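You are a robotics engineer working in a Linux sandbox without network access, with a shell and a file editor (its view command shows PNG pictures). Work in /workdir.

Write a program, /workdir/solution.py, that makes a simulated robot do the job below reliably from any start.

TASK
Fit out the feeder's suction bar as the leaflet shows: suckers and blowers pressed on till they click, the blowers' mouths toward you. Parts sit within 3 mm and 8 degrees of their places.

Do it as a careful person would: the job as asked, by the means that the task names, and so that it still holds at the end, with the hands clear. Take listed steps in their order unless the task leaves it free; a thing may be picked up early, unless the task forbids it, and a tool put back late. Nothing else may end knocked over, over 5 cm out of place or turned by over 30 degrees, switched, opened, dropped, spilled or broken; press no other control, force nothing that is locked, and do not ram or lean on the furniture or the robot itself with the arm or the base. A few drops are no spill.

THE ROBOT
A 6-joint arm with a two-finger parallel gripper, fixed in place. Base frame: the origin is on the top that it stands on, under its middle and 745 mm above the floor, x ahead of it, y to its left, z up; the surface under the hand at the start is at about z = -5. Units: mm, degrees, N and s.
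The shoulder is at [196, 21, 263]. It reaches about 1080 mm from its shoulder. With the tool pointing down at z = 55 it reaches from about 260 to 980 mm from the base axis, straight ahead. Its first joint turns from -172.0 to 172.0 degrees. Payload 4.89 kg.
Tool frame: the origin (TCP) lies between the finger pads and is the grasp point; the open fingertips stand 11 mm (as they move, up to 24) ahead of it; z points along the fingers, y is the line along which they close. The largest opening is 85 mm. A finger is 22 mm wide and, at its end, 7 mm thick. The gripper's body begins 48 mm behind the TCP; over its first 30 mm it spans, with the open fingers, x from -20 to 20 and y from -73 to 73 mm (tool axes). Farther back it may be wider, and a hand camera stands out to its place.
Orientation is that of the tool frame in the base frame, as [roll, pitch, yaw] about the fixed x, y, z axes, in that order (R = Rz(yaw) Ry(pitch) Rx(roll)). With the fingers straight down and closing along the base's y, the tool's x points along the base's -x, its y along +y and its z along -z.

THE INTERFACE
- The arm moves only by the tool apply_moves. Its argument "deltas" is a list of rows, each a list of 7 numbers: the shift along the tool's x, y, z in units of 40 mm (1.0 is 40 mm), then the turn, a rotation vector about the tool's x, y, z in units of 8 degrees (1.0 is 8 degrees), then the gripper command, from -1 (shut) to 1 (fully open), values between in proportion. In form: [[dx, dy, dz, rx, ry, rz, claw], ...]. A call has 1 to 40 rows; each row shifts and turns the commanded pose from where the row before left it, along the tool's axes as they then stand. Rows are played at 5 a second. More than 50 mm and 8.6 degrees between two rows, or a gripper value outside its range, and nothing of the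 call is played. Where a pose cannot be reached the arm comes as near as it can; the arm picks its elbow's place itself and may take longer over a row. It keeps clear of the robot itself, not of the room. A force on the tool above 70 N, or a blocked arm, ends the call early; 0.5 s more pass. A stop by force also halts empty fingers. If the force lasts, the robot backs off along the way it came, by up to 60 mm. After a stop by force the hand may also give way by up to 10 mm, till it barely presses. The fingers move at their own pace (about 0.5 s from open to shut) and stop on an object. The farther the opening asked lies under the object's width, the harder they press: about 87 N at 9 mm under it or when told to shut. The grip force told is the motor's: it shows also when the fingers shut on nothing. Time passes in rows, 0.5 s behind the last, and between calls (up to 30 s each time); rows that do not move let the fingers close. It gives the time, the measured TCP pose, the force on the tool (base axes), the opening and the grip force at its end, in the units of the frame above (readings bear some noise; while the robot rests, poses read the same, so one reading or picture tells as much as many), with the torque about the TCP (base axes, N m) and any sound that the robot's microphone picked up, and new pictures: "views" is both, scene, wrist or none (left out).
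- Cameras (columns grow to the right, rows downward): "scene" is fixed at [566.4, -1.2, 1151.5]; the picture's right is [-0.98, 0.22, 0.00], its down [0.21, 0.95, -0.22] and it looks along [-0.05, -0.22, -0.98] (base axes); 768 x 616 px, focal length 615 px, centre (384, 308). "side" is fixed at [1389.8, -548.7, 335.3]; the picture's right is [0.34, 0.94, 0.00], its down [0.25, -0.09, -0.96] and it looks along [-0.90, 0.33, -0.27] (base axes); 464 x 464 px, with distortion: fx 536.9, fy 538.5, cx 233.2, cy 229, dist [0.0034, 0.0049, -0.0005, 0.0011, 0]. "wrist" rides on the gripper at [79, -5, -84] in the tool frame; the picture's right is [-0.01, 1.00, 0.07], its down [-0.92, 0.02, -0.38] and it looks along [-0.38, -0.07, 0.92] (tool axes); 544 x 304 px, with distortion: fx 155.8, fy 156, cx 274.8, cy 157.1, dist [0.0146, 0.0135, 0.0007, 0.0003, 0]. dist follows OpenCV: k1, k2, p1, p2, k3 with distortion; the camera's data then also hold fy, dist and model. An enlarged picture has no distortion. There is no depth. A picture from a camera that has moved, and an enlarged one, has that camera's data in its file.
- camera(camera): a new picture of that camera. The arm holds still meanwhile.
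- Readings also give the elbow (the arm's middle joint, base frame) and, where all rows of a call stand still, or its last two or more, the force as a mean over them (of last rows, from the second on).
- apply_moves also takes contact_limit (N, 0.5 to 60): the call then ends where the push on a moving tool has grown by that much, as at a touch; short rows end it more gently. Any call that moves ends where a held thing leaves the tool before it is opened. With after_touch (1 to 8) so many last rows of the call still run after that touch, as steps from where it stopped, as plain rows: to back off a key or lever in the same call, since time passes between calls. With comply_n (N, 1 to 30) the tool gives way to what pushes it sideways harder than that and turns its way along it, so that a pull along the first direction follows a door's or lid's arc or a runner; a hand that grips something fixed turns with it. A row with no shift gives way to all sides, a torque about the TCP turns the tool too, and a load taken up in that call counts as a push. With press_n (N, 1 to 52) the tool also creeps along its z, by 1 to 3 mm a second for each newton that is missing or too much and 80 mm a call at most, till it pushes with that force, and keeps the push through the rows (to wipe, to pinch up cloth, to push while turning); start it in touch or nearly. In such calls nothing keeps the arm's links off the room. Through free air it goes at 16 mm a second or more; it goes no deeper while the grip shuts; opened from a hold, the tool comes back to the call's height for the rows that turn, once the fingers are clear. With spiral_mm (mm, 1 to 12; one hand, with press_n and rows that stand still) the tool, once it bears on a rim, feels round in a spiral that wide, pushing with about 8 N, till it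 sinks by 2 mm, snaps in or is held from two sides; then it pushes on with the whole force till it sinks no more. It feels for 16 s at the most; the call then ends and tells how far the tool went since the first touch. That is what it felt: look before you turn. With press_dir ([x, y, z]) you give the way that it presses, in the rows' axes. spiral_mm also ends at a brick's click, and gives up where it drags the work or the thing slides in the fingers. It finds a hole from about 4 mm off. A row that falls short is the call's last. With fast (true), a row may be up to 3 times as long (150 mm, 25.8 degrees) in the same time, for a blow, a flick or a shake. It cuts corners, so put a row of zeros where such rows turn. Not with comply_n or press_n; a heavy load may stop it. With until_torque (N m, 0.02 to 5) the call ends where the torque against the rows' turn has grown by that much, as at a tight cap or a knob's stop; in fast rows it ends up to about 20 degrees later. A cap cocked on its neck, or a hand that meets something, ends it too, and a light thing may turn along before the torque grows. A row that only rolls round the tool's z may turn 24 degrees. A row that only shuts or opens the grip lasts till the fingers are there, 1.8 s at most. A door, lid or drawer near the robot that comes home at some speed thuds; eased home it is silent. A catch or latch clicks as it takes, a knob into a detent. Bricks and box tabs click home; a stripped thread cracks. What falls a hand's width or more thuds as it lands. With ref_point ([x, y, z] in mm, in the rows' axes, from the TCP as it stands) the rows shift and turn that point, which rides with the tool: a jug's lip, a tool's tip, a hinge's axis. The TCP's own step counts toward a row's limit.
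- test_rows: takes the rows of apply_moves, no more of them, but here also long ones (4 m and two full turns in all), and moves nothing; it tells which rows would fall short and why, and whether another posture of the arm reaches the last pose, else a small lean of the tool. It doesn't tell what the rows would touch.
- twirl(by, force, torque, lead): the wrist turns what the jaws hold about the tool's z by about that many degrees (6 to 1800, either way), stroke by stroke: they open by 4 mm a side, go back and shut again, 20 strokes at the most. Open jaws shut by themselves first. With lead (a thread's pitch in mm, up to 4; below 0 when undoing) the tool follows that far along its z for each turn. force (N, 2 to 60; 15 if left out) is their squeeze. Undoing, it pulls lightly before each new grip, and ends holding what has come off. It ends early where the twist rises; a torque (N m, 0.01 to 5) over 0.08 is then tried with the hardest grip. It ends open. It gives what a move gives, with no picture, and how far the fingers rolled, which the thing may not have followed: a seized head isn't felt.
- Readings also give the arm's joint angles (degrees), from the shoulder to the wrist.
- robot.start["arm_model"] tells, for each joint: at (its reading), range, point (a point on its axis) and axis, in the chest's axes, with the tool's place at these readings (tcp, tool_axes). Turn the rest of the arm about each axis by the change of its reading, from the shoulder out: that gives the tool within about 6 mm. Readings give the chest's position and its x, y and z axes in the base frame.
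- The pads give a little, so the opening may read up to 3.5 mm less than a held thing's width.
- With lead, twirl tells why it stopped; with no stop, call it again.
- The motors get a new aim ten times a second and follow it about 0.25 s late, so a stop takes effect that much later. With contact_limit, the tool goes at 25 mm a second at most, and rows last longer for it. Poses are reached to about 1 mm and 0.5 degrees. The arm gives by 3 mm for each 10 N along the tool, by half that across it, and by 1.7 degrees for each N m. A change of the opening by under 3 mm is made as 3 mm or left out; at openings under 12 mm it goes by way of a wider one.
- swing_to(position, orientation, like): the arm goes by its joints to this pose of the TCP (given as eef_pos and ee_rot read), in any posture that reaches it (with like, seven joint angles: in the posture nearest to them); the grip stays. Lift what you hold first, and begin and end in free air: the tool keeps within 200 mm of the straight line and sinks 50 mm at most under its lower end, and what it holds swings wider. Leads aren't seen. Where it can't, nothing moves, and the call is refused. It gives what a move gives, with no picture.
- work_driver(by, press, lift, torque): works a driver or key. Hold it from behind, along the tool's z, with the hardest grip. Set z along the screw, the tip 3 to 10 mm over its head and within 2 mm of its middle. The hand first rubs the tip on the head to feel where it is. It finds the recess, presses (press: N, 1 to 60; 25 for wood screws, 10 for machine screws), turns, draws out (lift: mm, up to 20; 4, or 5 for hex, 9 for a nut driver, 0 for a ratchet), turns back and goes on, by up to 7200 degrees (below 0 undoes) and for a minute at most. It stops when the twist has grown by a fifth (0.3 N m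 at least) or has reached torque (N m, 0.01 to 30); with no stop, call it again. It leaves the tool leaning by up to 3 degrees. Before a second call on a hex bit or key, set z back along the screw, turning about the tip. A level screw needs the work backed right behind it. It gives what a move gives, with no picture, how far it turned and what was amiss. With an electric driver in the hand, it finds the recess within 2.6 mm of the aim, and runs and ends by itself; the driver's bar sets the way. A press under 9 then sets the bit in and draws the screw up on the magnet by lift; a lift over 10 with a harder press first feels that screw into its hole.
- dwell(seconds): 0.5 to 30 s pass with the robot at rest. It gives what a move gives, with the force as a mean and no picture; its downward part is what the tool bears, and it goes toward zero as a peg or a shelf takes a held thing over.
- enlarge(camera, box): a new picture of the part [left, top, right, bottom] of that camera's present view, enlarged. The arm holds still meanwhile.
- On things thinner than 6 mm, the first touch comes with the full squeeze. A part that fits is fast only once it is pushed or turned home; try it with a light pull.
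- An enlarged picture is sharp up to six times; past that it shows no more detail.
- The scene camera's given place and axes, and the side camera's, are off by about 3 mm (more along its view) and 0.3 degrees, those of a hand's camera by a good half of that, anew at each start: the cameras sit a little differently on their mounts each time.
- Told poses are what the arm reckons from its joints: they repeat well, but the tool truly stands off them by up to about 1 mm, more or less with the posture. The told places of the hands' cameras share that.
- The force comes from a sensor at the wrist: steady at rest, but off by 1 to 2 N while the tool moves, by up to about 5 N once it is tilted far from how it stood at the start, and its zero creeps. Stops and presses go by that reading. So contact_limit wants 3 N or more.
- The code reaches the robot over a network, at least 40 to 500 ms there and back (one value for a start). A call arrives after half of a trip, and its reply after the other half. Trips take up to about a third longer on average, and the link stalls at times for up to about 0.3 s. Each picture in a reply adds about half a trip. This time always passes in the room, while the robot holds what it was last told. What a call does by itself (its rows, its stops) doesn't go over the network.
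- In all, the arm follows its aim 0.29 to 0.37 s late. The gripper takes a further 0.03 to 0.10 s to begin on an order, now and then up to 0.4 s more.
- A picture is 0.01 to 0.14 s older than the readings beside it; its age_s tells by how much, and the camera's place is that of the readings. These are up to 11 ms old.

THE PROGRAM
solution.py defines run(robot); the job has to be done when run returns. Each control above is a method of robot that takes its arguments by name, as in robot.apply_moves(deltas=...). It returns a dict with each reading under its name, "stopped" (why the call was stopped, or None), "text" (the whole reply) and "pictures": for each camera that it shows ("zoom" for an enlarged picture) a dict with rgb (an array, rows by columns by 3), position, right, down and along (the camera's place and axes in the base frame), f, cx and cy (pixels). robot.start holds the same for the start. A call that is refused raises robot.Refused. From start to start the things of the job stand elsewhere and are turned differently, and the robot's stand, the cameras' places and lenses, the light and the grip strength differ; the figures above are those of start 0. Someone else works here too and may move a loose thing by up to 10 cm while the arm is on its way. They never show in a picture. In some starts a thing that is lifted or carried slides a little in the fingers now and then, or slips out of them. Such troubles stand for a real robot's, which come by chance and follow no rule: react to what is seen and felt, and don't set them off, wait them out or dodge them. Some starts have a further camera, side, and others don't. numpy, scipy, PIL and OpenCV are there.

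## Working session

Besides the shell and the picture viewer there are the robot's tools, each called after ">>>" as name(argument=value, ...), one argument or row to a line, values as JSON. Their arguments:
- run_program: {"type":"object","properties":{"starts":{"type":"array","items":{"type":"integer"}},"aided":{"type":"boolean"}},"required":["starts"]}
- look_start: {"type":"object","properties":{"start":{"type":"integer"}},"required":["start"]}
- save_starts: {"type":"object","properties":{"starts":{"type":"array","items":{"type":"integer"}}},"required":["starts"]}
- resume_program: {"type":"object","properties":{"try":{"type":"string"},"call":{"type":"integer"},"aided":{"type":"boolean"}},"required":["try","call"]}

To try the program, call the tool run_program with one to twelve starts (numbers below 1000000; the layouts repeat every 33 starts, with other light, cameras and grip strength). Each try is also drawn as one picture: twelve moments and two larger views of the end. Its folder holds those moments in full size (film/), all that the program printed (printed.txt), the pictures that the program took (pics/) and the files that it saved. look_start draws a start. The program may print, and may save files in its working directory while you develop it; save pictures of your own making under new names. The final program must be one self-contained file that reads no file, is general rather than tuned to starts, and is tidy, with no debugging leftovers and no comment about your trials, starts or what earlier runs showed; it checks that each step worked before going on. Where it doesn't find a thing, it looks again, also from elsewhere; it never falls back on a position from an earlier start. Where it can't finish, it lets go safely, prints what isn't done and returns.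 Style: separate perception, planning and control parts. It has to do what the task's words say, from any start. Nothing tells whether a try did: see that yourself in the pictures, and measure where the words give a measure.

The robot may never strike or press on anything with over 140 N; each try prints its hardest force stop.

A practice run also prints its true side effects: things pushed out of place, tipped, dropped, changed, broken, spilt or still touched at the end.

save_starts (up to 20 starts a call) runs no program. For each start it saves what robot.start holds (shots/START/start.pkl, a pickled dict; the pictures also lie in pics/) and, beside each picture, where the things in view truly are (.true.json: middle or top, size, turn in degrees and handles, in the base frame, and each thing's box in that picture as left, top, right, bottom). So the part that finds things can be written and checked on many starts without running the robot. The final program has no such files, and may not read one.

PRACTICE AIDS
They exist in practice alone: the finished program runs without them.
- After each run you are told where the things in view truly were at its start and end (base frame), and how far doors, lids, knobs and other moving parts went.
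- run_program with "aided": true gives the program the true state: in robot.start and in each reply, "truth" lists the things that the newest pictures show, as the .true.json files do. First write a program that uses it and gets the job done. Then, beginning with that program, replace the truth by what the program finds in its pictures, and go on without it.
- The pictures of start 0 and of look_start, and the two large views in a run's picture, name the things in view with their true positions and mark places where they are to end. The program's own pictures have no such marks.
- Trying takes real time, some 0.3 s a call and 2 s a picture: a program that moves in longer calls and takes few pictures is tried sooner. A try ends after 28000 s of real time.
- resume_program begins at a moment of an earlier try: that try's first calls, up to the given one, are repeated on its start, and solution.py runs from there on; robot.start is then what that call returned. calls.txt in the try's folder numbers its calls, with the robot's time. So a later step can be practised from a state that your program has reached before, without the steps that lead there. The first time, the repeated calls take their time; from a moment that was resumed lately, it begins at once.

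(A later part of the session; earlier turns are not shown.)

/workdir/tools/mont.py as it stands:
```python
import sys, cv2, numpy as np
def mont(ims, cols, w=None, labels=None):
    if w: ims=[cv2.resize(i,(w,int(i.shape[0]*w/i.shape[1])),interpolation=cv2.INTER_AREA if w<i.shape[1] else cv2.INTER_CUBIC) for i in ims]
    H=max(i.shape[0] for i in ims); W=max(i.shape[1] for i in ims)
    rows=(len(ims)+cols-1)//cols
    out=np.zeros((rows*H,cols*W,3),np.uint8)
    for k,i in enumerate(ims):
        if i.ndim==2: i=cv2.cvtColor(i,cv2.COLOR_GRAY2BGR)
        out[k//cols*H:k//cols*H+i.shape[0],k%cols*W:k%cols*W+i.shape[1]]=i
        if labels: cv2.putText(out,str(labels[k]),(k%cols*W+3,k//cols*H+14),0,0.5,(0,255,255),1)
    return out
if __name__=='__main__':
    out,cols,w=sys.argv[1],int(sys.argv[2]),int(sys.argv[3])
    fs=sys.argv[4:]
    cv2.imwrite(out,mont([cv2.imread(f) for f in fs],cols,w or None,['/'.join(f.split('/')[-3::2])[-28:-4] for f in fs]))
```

```bash
cd /workdir && ls runs/015_start5/film runs/015_start5/pics; grep -l "blocked" runs/*/log.txt; python3 tools/mont.py /tmp/m.png 2 800 runs/015_start5/film.png runs/015_start12/film.png
```

```text
runs/015_start5/film:
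00_0s.png
01_2s.png
02_2s.png
03_2s.png
04_2s.png
05_8s.png
06_8s.png
07_14s.png
08_14s.png
09_21s.png
10_21s.png
11_21s.png

runs/015_start5/pics:
000_scene.json
000_scene.png
000_side.json
000_side.png
000_wrist.json
000_wrist.png
002_scene.json
002_scene.png
003_scene.json
003_scene.png
004_zoom.json
004_zoom.png
runs/011_start5/log.txt
runs/014_start12/log.txt
runs/014_start5/log.txt
runs/015_start12/log.txt
runs/015_start5/log.txt
```

View /tmp/m.png

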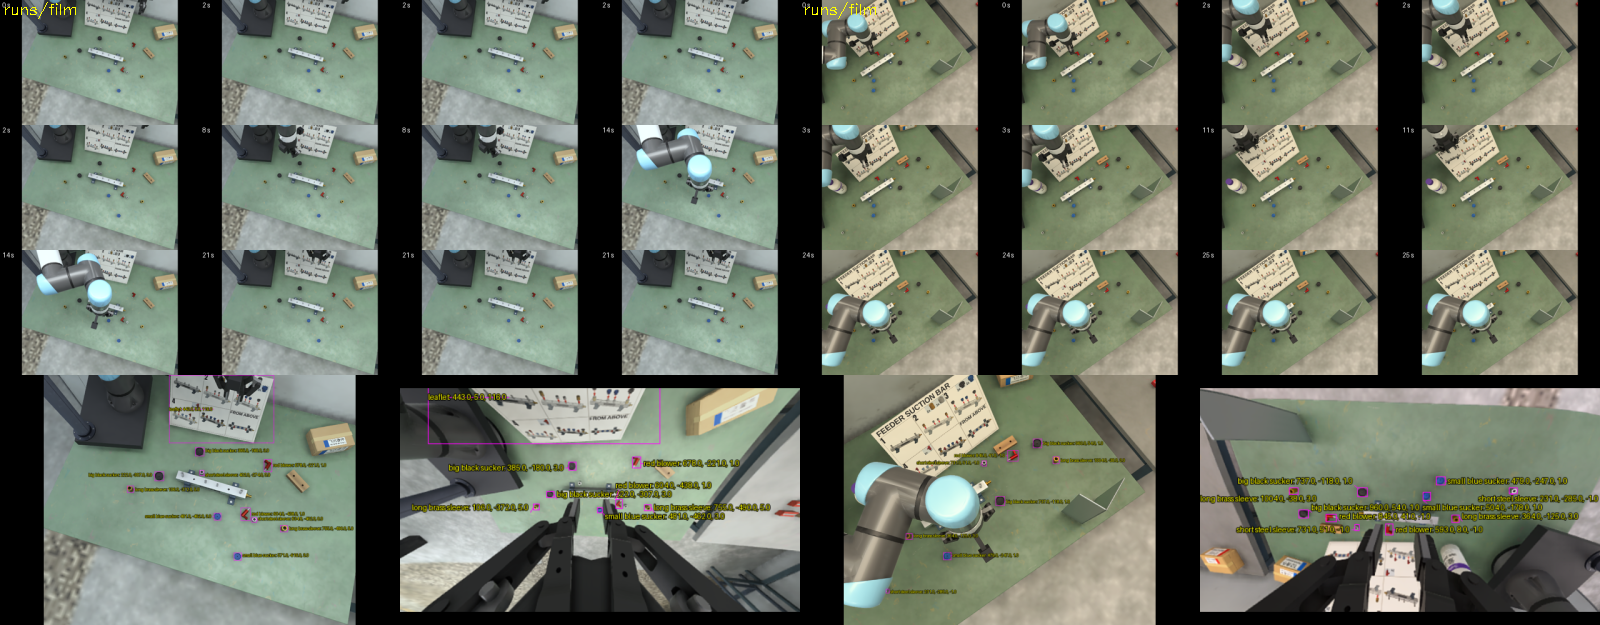

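```bash
cd /workdir && wc -l src/* dev/* && cat src/00_head.py src/12_bar.py src/14_arm.py
```

```text
   157 src/00_head.py
   247 src/12_bar.py
   114 src/14_arm.py
   230 src/20_view.py
    85 src/22_findbar.py
    88 src/24_bench.py
   178 src/26_parts.py
   210 src/30_world.py
   269 src/32_plans.py
   138 src/40_arm.py
   172 src/42_scout.py
   262 src/44_job.py
    56 dev/common.py
    35 dev/drops.py
    25 dev/e1.py
    28 dev/e2.py
    34 dev/e3.py
    46 dev/e4.py
    19 dev/e5.py
    16 dev/leads.py
    45 dev/lib0.py
    13 dev/short.py
  2467 total
"""Fit out the feeder's suction bar: sleeves first, then suckers, then blowers.

The file has four parts: models (parts, bar, arm), perception, planning and control.
Lengths are in mm, angles in degrees, forces in N; poses are 4 x 4 matrices in the base frame.
"""
import itertools
from contextlib import suppress
from dataclasses import dataclass, replace
from functools import cached_property, lru_cache

import cv2
import numpy as np
from scipy import ndimage
from scipy.spatial.transform import Rotation

# ======================================================================================
# Models
# ======================================================================================

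X, Y, Z = np.eye(3)


def shift(vector):
    pose = np.eye(4)
    pose[:3, 3] = vector
    return pose


def turn(rotation_vector):
    pose = np.eye(4)
    pose[:3, :3] = cv2.Rodrigues(np.radians(np.asarray(rotation_vector, float)))[0]
    return pose


def inverse(pose):
    result = np.eye(4)
    result[:3, :3] = pose[:3, :3].T
    result[:3, 3] = -pose[:3, 3] @ pose[:3, :3]
    return result


def apply(pose, points):
    return np.asarray(points, float) @ pose[:3, :3].T + pose[:3, 3]


def unit(vectors):
    return vectors / np.maximum(np.linalg.norm(vectors, axis=-1, keepdims=True), 1e-12)


def wrap(angle):
    return (angle + 180.0) % 360.0 - 180.0


def azimuth(vector):
    return np.degrees(np.arctan2(vector[1], vector[0]))


def angle_between(a, b):
    return np.degrees(np.arccos(np.clip(unit(a) @ unit(b), -1, 1)))


def rotation_between(a, b):
    """Rotation vector, in the axes of pose a, that leads to pose b."""
    return Rotation.from_matrix(a[:3, :3].T @ b[:3, :3]).as_rotvec(degrees=True)


def is_near(a, b, limit):
    """Whether two poses differ by less than so many millimetres and degrees."""
    return max(np.linalg.norm(a[:3, 3] - b[:3, 3]), np.linalg.norm(rotation_between(a, b))) < limit


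def hand_pose(position, yaw, lean=0.0):
    """Fingers down, the camera's side toward yaw; a lean above zero lifts the camera's side."""
    return shift(position) @ turn(Z * yaw) @ turn(X * 180) @ turn(Y * lean)


def line_of_poses(start, end, step, angle_step=8.0):
    """Poses from start (left out) to end, along a straight line and about one axis."""
    way, twist = end[:3, 3] - start[:3, 3], rotation_between(start, end)
    count = int(np.ceil(max(np.linalg.norm(way) / step, np.linalg.norm(twist) / angle_step, 1)))
    return [shift(way * k / count) @ start @ turn(twist * k / count) for k in range(1, count + 1)]


def circle(centre, radius, count):
    """A level circle as a contour: rows of a point and the tangent there."""
    a = np.linspace(0, 2 * np.pi, count, endpoint=False)
    out = np.c_[np.cos(a), np.sin(a), 0 * a]
    return np.c_[np.asarray(centre, float) + radius * out, np.cross(Z, out)]


def segment(a, b, spacing):
    """A straight edge as a contour."""
    a, b = np.asarray(a, float), np.asarray(b, float)
    count = max(int(np.linalg.norm(b - a) / spacing), 1)
    t = (np.arange(count)[:, None] + 0.5) / count
    return np.c_[a + t * (b - a), np.tile(unit(b - a), (count, 1))]


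def scaled(pose, scale):
    return pose @ np.diag([scale, scale, scale, 1.0])


def signed_length(excess):
    """Distance to a solid from how far a point exceeds each of its bounds; below zero inside."""
    return np.linalg.norm(np.maximum(excess, 0), axis=-1) + np.minimum(excess.max(-1), 0)


class Box:
    """A solid between two corners, given in the axes of a pose."""

    def __init__(self, pose, corner, opposite):
        corner, opposite = np.asarray(corner, float), np.asarray(opposite, float)
        self.pose = pose @ shift((corner + opposite) / 2)
        self.half = np.abs(opposite - corner) / 2

    def distance(self, points):
        return signed_length(np.abs(apply(inverse(self.pose), points)) - self.half)

    def corners(self, grown=0.0):
        return apply(self.pose, np.array(list(itertools.product((-1, 1), repeat=3))) * (self.half + grown))

    def surface(self, spacing):
        runs = [np.linspace(-1, 1, int(np.ceil(2 * half / spacing)) + 1) for half in self.half]
        grid = np.stack(np.meshgrid(*runs), -1).reshape(-1, 3)
        return apply(self.pose, grid[np.abs(grid).max(1) == 1] * self.half)

    def hides(self, eye, points):
        to_box = inverse(self.pose)
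        start = apply(to_box, eye)
        way = apply(to_box, points) - start + 1e-9
        a, b = (-self.half - start) / way, (self.half - start) / way
        enter, leave = np.minimum(a, b).max(-1), np.maximum(a, b).min(-1)
        return (enter < leave) & (enter < 1) & (leave > 0)


class Capsule:
    """A round bar with round ends."""

    def __init__(self, start, end, radius):
        self.start, self.end, self.radius = np.asarray(start, float), np.asarray(end, float), radius

    def distance(self, points):
        way = self.end - self.start
        along = np.clip((points - self.start) @ way / (way @ way), 0, 1)
        return np.linalg.norm(points - self.start - along[..., None] * way, axis=-1) - self.radius

    def balls(self):
        """Rows of centre and radius that fill it."""
        count = int(np.linalg.norm(self.end - self.start) / self.radius * 2) + 2
        return np.c_[np.linspace(self.start, self.end, count), np.full(count, self.radius)]

    def hides(self, eye, points):
        centres = self.balls()[:, :3] - eye
        ahead = unit(points - eye) @ centres.T
        return np.any((centres ** 2).sum(1) - ahead ** 2 < self.radius ** 2, -1)


@dataclass(frozen=True)
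class Seat:
    """A place on the bar: a stem with its bore, or a hole (height zero)."""
    x: float
    height: float
    radius: float
    bore: float


OUTER_STEMS = (Seat(-125, 35, 6.0, 2.4), Seat(125, 35, 6.0, 2.4))
INNER_STEMS = (Seat(-25, 25, 4.5, 1.8), Seat(25, 25, 4.5, 1.8))
HOLES = (Seat(-75, 0, 0.0, 4.2), Seat(75, 0, 0.0, 4.2))
SEATS = OUTER_STEMS + INNER_STEMS + HOLES
BAR_HALF_LENGTH, BAR_HALF_WIDTH, BAR_HEIGHT = 150.0, 18.0, 46.0
NIPPLE = np.array([165.0, 0.0, -13.0])
ROUGH_BENCH_LEVEL, USUAL_SCALE = -5.0, 0.97


class Bar:
    """The suction bar. Origin: the middle of its top. x points to the hose nipple, and -y is the
    label's side, which faces the leaflet's reader. All parts share the bar's scale."""

    def __init__(self, pose, scale):
        self.pose, self.scale = pose, scale
        self.frame = scaled(pose, scale)
        self.centre = pose[:3, 3]
        self.bench_level = self.centre[2] - BAR_HEIGHT * scale

    @staticmethod
    @lru_cache
    def contour():
        """The edges of the top face, the holes and the bores of the stems."""
        corners = np.array([[1, 1, 0], [-1, 1, 0], [-1, -1, 0], [1, -1, 0]]) * [BAR_HALF_LENGTH, BAR_HALF_WIDTH, 0]
        edges = [segment(corners[k - 1], corners[k], 8 if k % 2 else 3) for k in range(4)]
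        return np.vstack(edges + [circle((seat.x, 0, seat.height), seat.bore, 20) for seat in SEATS])

    @cached_property
    def boxes(self):
        spans = [((-BAR_HALF_LENGTH, -BAR_HALF_WIDTH, -26), (BAR_HALF_LENGTH, BAR_HALF_WIDTH, 0)),
                 (NIPPLE - (15, 8, 8), NIPPLE + (15, 8, 8))]
        for x in (-100, 100):
            spans += [((x - 14, -50, -BAR_HEIGHT), (x + 14, 50, -37)),
                      ((x - 5, -44, -37), (x + 5, 44, -33)),
                      ((x - 12, -26, -37), (x + 12, 26, -8))]
        spans += [((s.x - s.radius, -s.radius, 0), (s.x + s.radius, s.radius, s.height)) for s in SEATS if s.height]
        return [Box(self.pose, *(np.array(span, float) * self.scale)) for span in spans]

    def moved(self, way):
        return Bar(shift(way) @ self.pose, self.scale)

    def home(self, kind, seat):
        """The pose of a part that is fitted as the leaflet shows, a mouth toward the label's side."""
        return self.pose @ shift(np.array([seat.x, 0, kind.home_height]) * self.scale) @ turn(Z * -90)

    def misfit(self, part, seat):
        """How far a part on a seat has yet to go down, and by what angle it has yet to turn."""
        home = self.home(part.kind, seat)
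        angle = wrap(azimuth(home[:3, 0]) - azimuth(part.pose[:3, 0]))
        return part.pose[2, 3] - home[2, 3], angle * part.kind.has_mouth


@dataclass(frozen=True)
class Kind:
    """A kind of part: a turned shape about z, with its origin in the face that it is seated on."""
    name: str
    colour: str
    outline: tuple       # (z, radius) from the bottom up
    hollow: tuple        # (z, radius) of the empty space inside
    rims: tuple          # (z, radius) of the circles that show as edges
    grip: tuple          # (z, radius) of the band that the fingers take
    seats: tuple
    home_height: float   # of its origin over the bar's top
    lying_tilt: float    # of its axis when it lies on its side
    clicks: bool = False
    soft: bool = False
    has_mouth: bool = False

    @property
    def reversible(self):
        return not self.clicks

    @property
    def height(self):
        return self.outline[-1][0]

    @property
    def travel(self):
        """How far it goes down from meeting its seat to being home."""
        return self.seats[0].height - self.home_height - self.outline[0][0]

    @property
    def spread(self):
        """Roughly the radius that it covers on the bench."""
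        return self.grip[1] * (2 if self.has_mouth else 1)


def sleeve_kind(name, colour, radius, bore, length, seats):
    hollow = ((0, bore + 0.8), (0.8, bore), (length - 0.8, bore), (length, bore + 0.8))
    return Kind(name, colour, ((0, radius), (length, radius)), hollow,
                ((0.5, radius), (length - 0.5, radius), *hollow[1:3]), (length / 2, radius), seats, 0, 90)


def sucker_kind(name, colour, cup, neck, sleeve):
    socket = sleeve.seats[0].radius + 0.6
    return Kind(name, colour, ((0, neck), (7, neck), (14, cup), (22, cup)),
                ((0, socket), (9, socket), (9.1, 0), (14.9, 0), (15, cup - 1.5), (22, cup - 1.5)),
                ((0, socket), (0, neck), (14, cup), (22, cup), (22, cup - 1.5), (15, 1.9)),
                (18, cup), sleeve.seats, sleeve.height, np.degrees(np.arctan2(14, cup - neck)),
                clicks=True, soft=True)


BRASS_SLEEVE = sleeve_kind("long brass sleeve", "brass", 11, 6.4, 26, OUTER_STEMS)
STEEL_SLEEVE = sleeve_kind("short steel sleeve", "steel", 9, 4.9, 16, INNER_STEMS)
BLACK_SUCKER = sucker_kind("big black sucker", "black", 18, 10.5, BRASS_SLEEVE)
BLUE_SUCKER = sucker_kind("small blue sucker", "blue", 14, 9, STEEL_SLEEVE)
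BLOWER = Kind("red blower", "red", ((-14, 3.6), (-0.01, 3.6), (0, 8), (34, 8)), ((-14, 0), (34, 0)),
              ((-14, 3), (0.3, 8), (33.3, 8)), (8, 8), HOLES, 0, 90, clicks=True, has_mouth=True)
LEAFLET_ORDER = (BRASS_SLEEVE, STEEL_SLEEVE, BLACK_SUCKER, BLUE_SUCKER, BLOWER)

# The blower's fan-shaped mouth points along its x; on the bench the fan props it up a little.
MOUTH_X, MOUTH_HALF_WIDTH, MOUTH_Z, MOUTH_LIFT = (6.3, 24.0), (5.0, 11.0), (25.0, 32.0), 7.0
MOUTH_CORNERS = np.array([[(x, side * w, MOUTH_Z[k]) for side, k in ((1, 0), (1, 1), (-1, 1), (-1, 0))]
                          for x, w in zip(MOUTH_X, MOUTH_HALF_WIDTH)])


def is_inside(kind, points, skin):
    """Whether points in a part's own axes lie deeper than skin in its material."""
    x, y, z = np.moveaxis(points, -1, 0)
    radius = np.hypot(x, y)
    outer = np.minimum(*(np.interp(z + dz, *zip(*kind.outline), left=0, right=0) for dz in (-skin, skin)))
    inner = np.maximum(*(np.interp(z + dz, *zip(*kind.hollow)) for dz in (-skin, skin)))
    inside = (radius < outer - skin) & (radius >= inner)
    if kind.has_mouth:
        inside |= ((x > 0) & (x < MOUTH_X[1] - skin) & (z > MOUTH_Z[0] + skin) & (z < MOUTH_Z[1] - skin)
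                   & (np.abs(y) < np.interp(x, MOUTH_X, MOUTH_HALF_WIDTH) - skin))
    return inside


@lru_cache
def creases(kind):
    """All sharp edges of a part, as a contour."""
    edges = [circle((0, 0, z), r, int(4 * r) + 4) for z, r in kind.rims]
    if kind.has_mouth:
        root, tip = MOUTH_CORNERS
        edges += [segment(a, tip[k], 1.5) for k in range(4) for a in (root[k], tip[k - 1])]
    return np.vstack(edges)


def visible_contour(kind, eye):
    """The edges and outlines of a part that are seen from a point in its own axes."""
    edges = [creases(kind)]
    for (z0, r0), (z1, r1) in zip(kind.outline, kind.outline[1:]):
        grazing = (r0 + (r1 - r0) / (z1 - z0) * (eye[2] - z0)) / max(np.hypot(*eye[:2]), 1e-6)
        if z1 - z0 > 1 and abs(grazing) < 1:
            for a in np.arctan2(eye[1], eye[0]) + np.arccos(grazing) * np.array([-1, 1]):
                out = np.array([np.cos(a), np.sin(a), 0])
                edges.append(segment(out * r0 + Z * z0, out * r1 + Z * z1, 1.5))
    contour = np.vstack(edges)
    sight = contour[:, None, :3] + unit(eye - contour[:, None, :3]) * np.geomspace(0.7, 45, 24)[:, None]
    return contour[~is_inside(kind, sight, 0.15).any(1)]


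@lru_cache
def convex_pieces(kind):
    """Point sets whose hulls together make up a part."""
    rings = [circle((0, 0, z), r, 20)[:, :3] for z, r in kind.outline]
    pieces = [np.vstack(pair) for pair in zip(rings, rings[1:])]
    return pieces + [MOUTH_CORNERS.reshape(-1, 3)] * kind.has_mouth


def resting_pose(kind, rotation):
    """A part that is turned so and touches a level top, its grip band over the origin."""
    pose = rotation @ shift(-Z * kind.grip[0])
    return shift(-Z * apply(pose, np.vstack(convex_pieces(kind)))[:, 2].min()) @ pose


@lru_cache
def resting_poses(kind):
    """The steady ways in which a part can rest."""
    turns = [turn(Y * kind.lying_tilt)]
    if kind.has_mouth:
        turns = [turns[0] @ turn(Z * side * (90 + MOUTH_LIFT)) for side in (1, -1)]
    else:
        turns.insert(0, np.eye(4))
    if not kind.reversible:
        turns.append(turn(Y * 180))
    return [resting_pose(kind, rotation) for rotation in turns]


class Part:
    """A part of some kind at a pose."""

    def __init__(self, kind, pose, scale):
        self.kind, self.pose, self.scale = kind, pose, scale
        self.frame = scaled(pose, scale)
        self.axis = pose[:3, 2]
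        self.grip_point = apply(self.frame, Z * kind.grip[0])
        self.middle = apply(self.frame, Z * kind.height / 2)
        self.top = apply(self.frame, Z * kind.height)
        self.width = 2 * kind.grip[1] * scale

    @classmethod
    def resting(cls, kind, rest, spot, yaw, scale):
        return cls(kind, scaled(scaled(shift(spot) @ turn(Z * yaw), scale) @ rest, 1 / scale), scale)

    def at(self, pose):
        return Part(self.kind, pose, self.scale)

    def moved(self, way):
        return self.at(shift(way) @ self.pose)

    def turned(self, rotation_vector):
        """Turned about its middle."""
        return self.at(shift(self.middle) @ turn(rotation_vector) @ shift(-self.middle) @ self.pose)

    @property
    def tilt(self):
        return angle_between(self.axis, Z)

    @cached_property
    def points(self):
        return apply(self.frame, np.vstack(convex_pieces(self.kind)))

    def contour_from(self, eye):
        return visible_contour(self.kind, apply(inverse(self.pose), eye) / self.scale)

    def mouth_distance(self, points):
        x, y, z = np.moveaxis(apply(inverse(self.pose), points) / self.scale, -1, 0)
        excess = np.stack([np.maximum(MOUTH_X[0] - x, x - MOUTH_X[1]), np.maximum(MOUTH_Z[0] - z, z - MOUTH_Z[1]),
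                           np.abs(y) - np.interp(x, MOUTH_X, MOUTH_HALF_WIDTH)], -1)
        return self.scale * signed_length(excess)

    def distance(self, points):
        local = apply(inverse(self.pose), points) / self.scale
        radius, z = np.hypot(local[..., 0], local[..., 1]), local[..., 2]
        nearest = self.mouth_distance(points) if self.kind.has_mouth else np.inf
        for (z0, r0), (z1, r1) in zip(self.kind.outline, self.kind.outline[1:]):
            excess = np.stack([radius - max(r0, r1), np.maximum(z0 - z, z - z1)], -1)
            nearest = np.minimum(nearest, self.scale * signed_length(excess))
        return nearest

    def hides(self, eye, points):
        way = unit(points - eye)
        reach = np.minimum(way @ (self.middle - eye), np.linalg.norm(points - eye, axis=-1) - 12)
        return np.any([self.distance(eye + way * (reach + d)[..., None]) < 1 for d in (-12, -6, 0, 6, 11)], 0)


FULL_OPENING, FINGER_HALF_WIDTH, FINGER_REACH = 85.0, 11.0, 24.0
STAND_PLATE = Box(np.eye(4), (-122, -222, 55), (154, 130, 102))
STAND = (STAND_PLATE, Box(np.eye(4), (-122, -122, -20), (122, 122, 55)),
         Capsule((-80, -170, 100), (-80, -170, 1200), 40), Capsule((60, 0, 150), (60, 0, 280), 75))


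@lru_cache
def finger_boxes(opening):
    """The pads, their backings and the linkage behind them, in tool axes."""
    inner = opening / 2
    tip = np.interp(opening, (30, 50, 70, FULL_OPENING), (FINGER_REACH, 21.7, 17, 11))
    spans = [(FINGER_HALF_WIDTH, inner, inner + 7, tip, tip - 38), (8, inner, inner + 13, tip - 3, tip - 38),
             (19.5, inner, inner + 15, tip - 37, tip - 78), (14, inner, inner + 31, tip - 42, tip - 60),
             (14, inner, inner + 42, tip - 60, tip - 78), (20, 0, 61 + 0.3 * inner, tip - 76, -100)]
    return [Box(np.eye(4), (-x, side * y0, z0), (x, side * y1, z1))
            for x, y0, y1, z0, z1 in spans for side in (1, -1)]


class Hand:
    """The gripper's shape, with the camera on one side and a housing on the other."""

    def __init__(self, camera_pose):
        self.camera_pose = camera_pose
        self.eye = camera_pose[:3, 3]
        camera = self.eye - 16 * camera_pose[:3, 2]
        housing = Box(np.eye(4), (-57, -18, -73), (-20, 18, -120)).surface(12)
        self._rigid = np.vstack([np.c_[housing, np.zeros(len(housing))], [[*camera, 24]],
                                 Capsule(camera, (35, 0, -125), 12).balls(),
                                 Capsule((0, 0, -120), (0, 0, -200), 43).balls()])
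        self._balls = {}

    def balls(self, opening):
        """Rows of centre and radius that cover the hand, in tool axes."""
        opening = round(opening)
        if opening not in self._balls:
            skin = np.vstack([box.surface(5 if k < 4 else 11) for k, box in enumerate(finger_boxes(opening))])
            self._balls[opening] = np.vstack([np.c_[skin, np.zeros(len(skin))], self._rigid])
        return self._balls[opening]

    @staticmethod
    def blockers(pose, opening):
        return [Box(pose @ box.pose, -box.half - 1, box.half + 1) for box in finger_boxes(round(opening))]


class Kinematics:
    """The six-joint arm, elbow up, with its lengths taken from the robot's own arm model."""
    MOVING = [0, 1, 3, 4, 5, 6]

    def __init__(self, start):
        model = start["arm_model"]
        point, across = np.array(model["point"], float), np.array(model["axis"][1])
        self.root = point[0] + start["chest position"]
        self.upper, self.fore = (np.linalg.norm(np.cross(point[k + 1] - point[k], across)) for k in (2, 3))
        self.shoulder_side, self.fore_side, self.wrist_side = ((point[k] - point[0]) @ across for k in (1, 4, 5))
        to_tool, tool_axis = model["tcp"] - point[5], np.array(model["axis"][6])
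        self.hand = to_tool @ tool_axis
        self.wrist = np.linalg.norm(np.cross(to_tool, tool_axis))
        self.limits = np.array(model["range"], float)[self.MOVING] + [4, -4]
        self.limits[2] = 14, 153     # keep away from the stretched and the folded elbow
        self.limits[4] = 22, 158     # and from the stretched wrist

    def _chain(self, joints):
        """The arm plane's normal, elbow and forearm's end in that plane, and the tool's pose."""
        swing, shoulder, elbow, nod, sway, roll = joints
        plane = shift(self.root) @ turn(Z * swing)
        at_elbow = plane @ turn(Y * shoulder) @ shift(Z * self.upper)
        at_wrist = at_elbow @ turn(Y * elbow) @ shift(Z * self.fore)
        tool = (at_wrist @ turn(Y * -nod) @ shift((self.wrist, self.wrist_side, 0)) @ turn(X * (90 - sway))
                @ turn(Y * 180) @ turn(Z * roll) @ shift(Z * self.hand))
        return plane[:3, 1], at_elbow[:3, 3], at_wrist[:3, 3], tool

    def pose(self, joints):
        return self._chain(joints)[3]

    def links(self, joints):
        """Shoulder, upper arm, forearm and the three wrist housings."""
        side, elbow, wrist, tool = self._chain(joints)
        corner, head = wrist + side * self.wrist_side, apply(tool, -Z * self.hand)
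        return [Capsule(self.root, self.root + side * (self.shoulder_side + 20), 66),
                Capsule(self.root + side * self.shoulder_side, elbow + side * self.shoulder_side, 58),
                Capsule(elbow + side * self.fore_side, wrist + side * self.fore_side, 48),
                Capsule(wrist - side * 25, corner, 46),
                Capsule(corner + unit(corner - head) * 30, head, 46),
                Capsule(head - tool[:3, 2] * 30, head + tool[:3, 2] * 40, 46)]

    def joints(self, pose):
        """The joint angles that reach a pose, or None."""
        x_axis, z_axis = pose[:3, 0], pose[:3, 2]
        head = pose[:3, 3] - z_axis * self.hand - self.root
        radius = np.hypot(*head[:2])
        if radius < self.wrist_side + 40:
            return None
        swing = np.arctan2(head[1], head[0]) - np.arcsin(self.wrist_side / radius)
        out, side = np.array([np.cos(swing), np.sin(swing), 0]), np.array([-np.sin(swing), np.cos(swing), 0])
        pitch = np.arctan2(-z_axis @ out, -z_axis[2])
        link = out * np.cos(pitch) - Z * np.sin(pitch)
        wrist = head - link * self.wrist
        u, v = wrist @ out, wrist[2]
        bend = (u * u + v * v - self.upper ** 2 - self.fore ** 2) / (2 * self.upper * self.fore)
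        if abs(bend) > 1:
            return None
        elbow = np.arccos(bend)
        shoulder = np.arctan2(u, v) - np.arctan2(self.fore * np.sin(elbow), self.upper + self.fore * bend)
        joints = np.degrees([swing, shoulder, elbow, shoulder + elbow - pitch,
                             np.arccos(np.clip(z_axis @ side, -1, 1)),
                             np.arctan2(pose[:3, 1] @ link, -x_axis @ link)])
        return joints if np.all((joints > self.limits[:, 0]) & (joints < self.limits[:, 1])) else None

    def within_reach(self, position, nearest, farthest):
        """The position moved straight toward or away from the first joint into a range of distances."""
        out = (position - self.root) * (1, 1, 0)
        return position - out + unit(out) * np.clip(np.linalg.norm(out), nearest, farthest)
```

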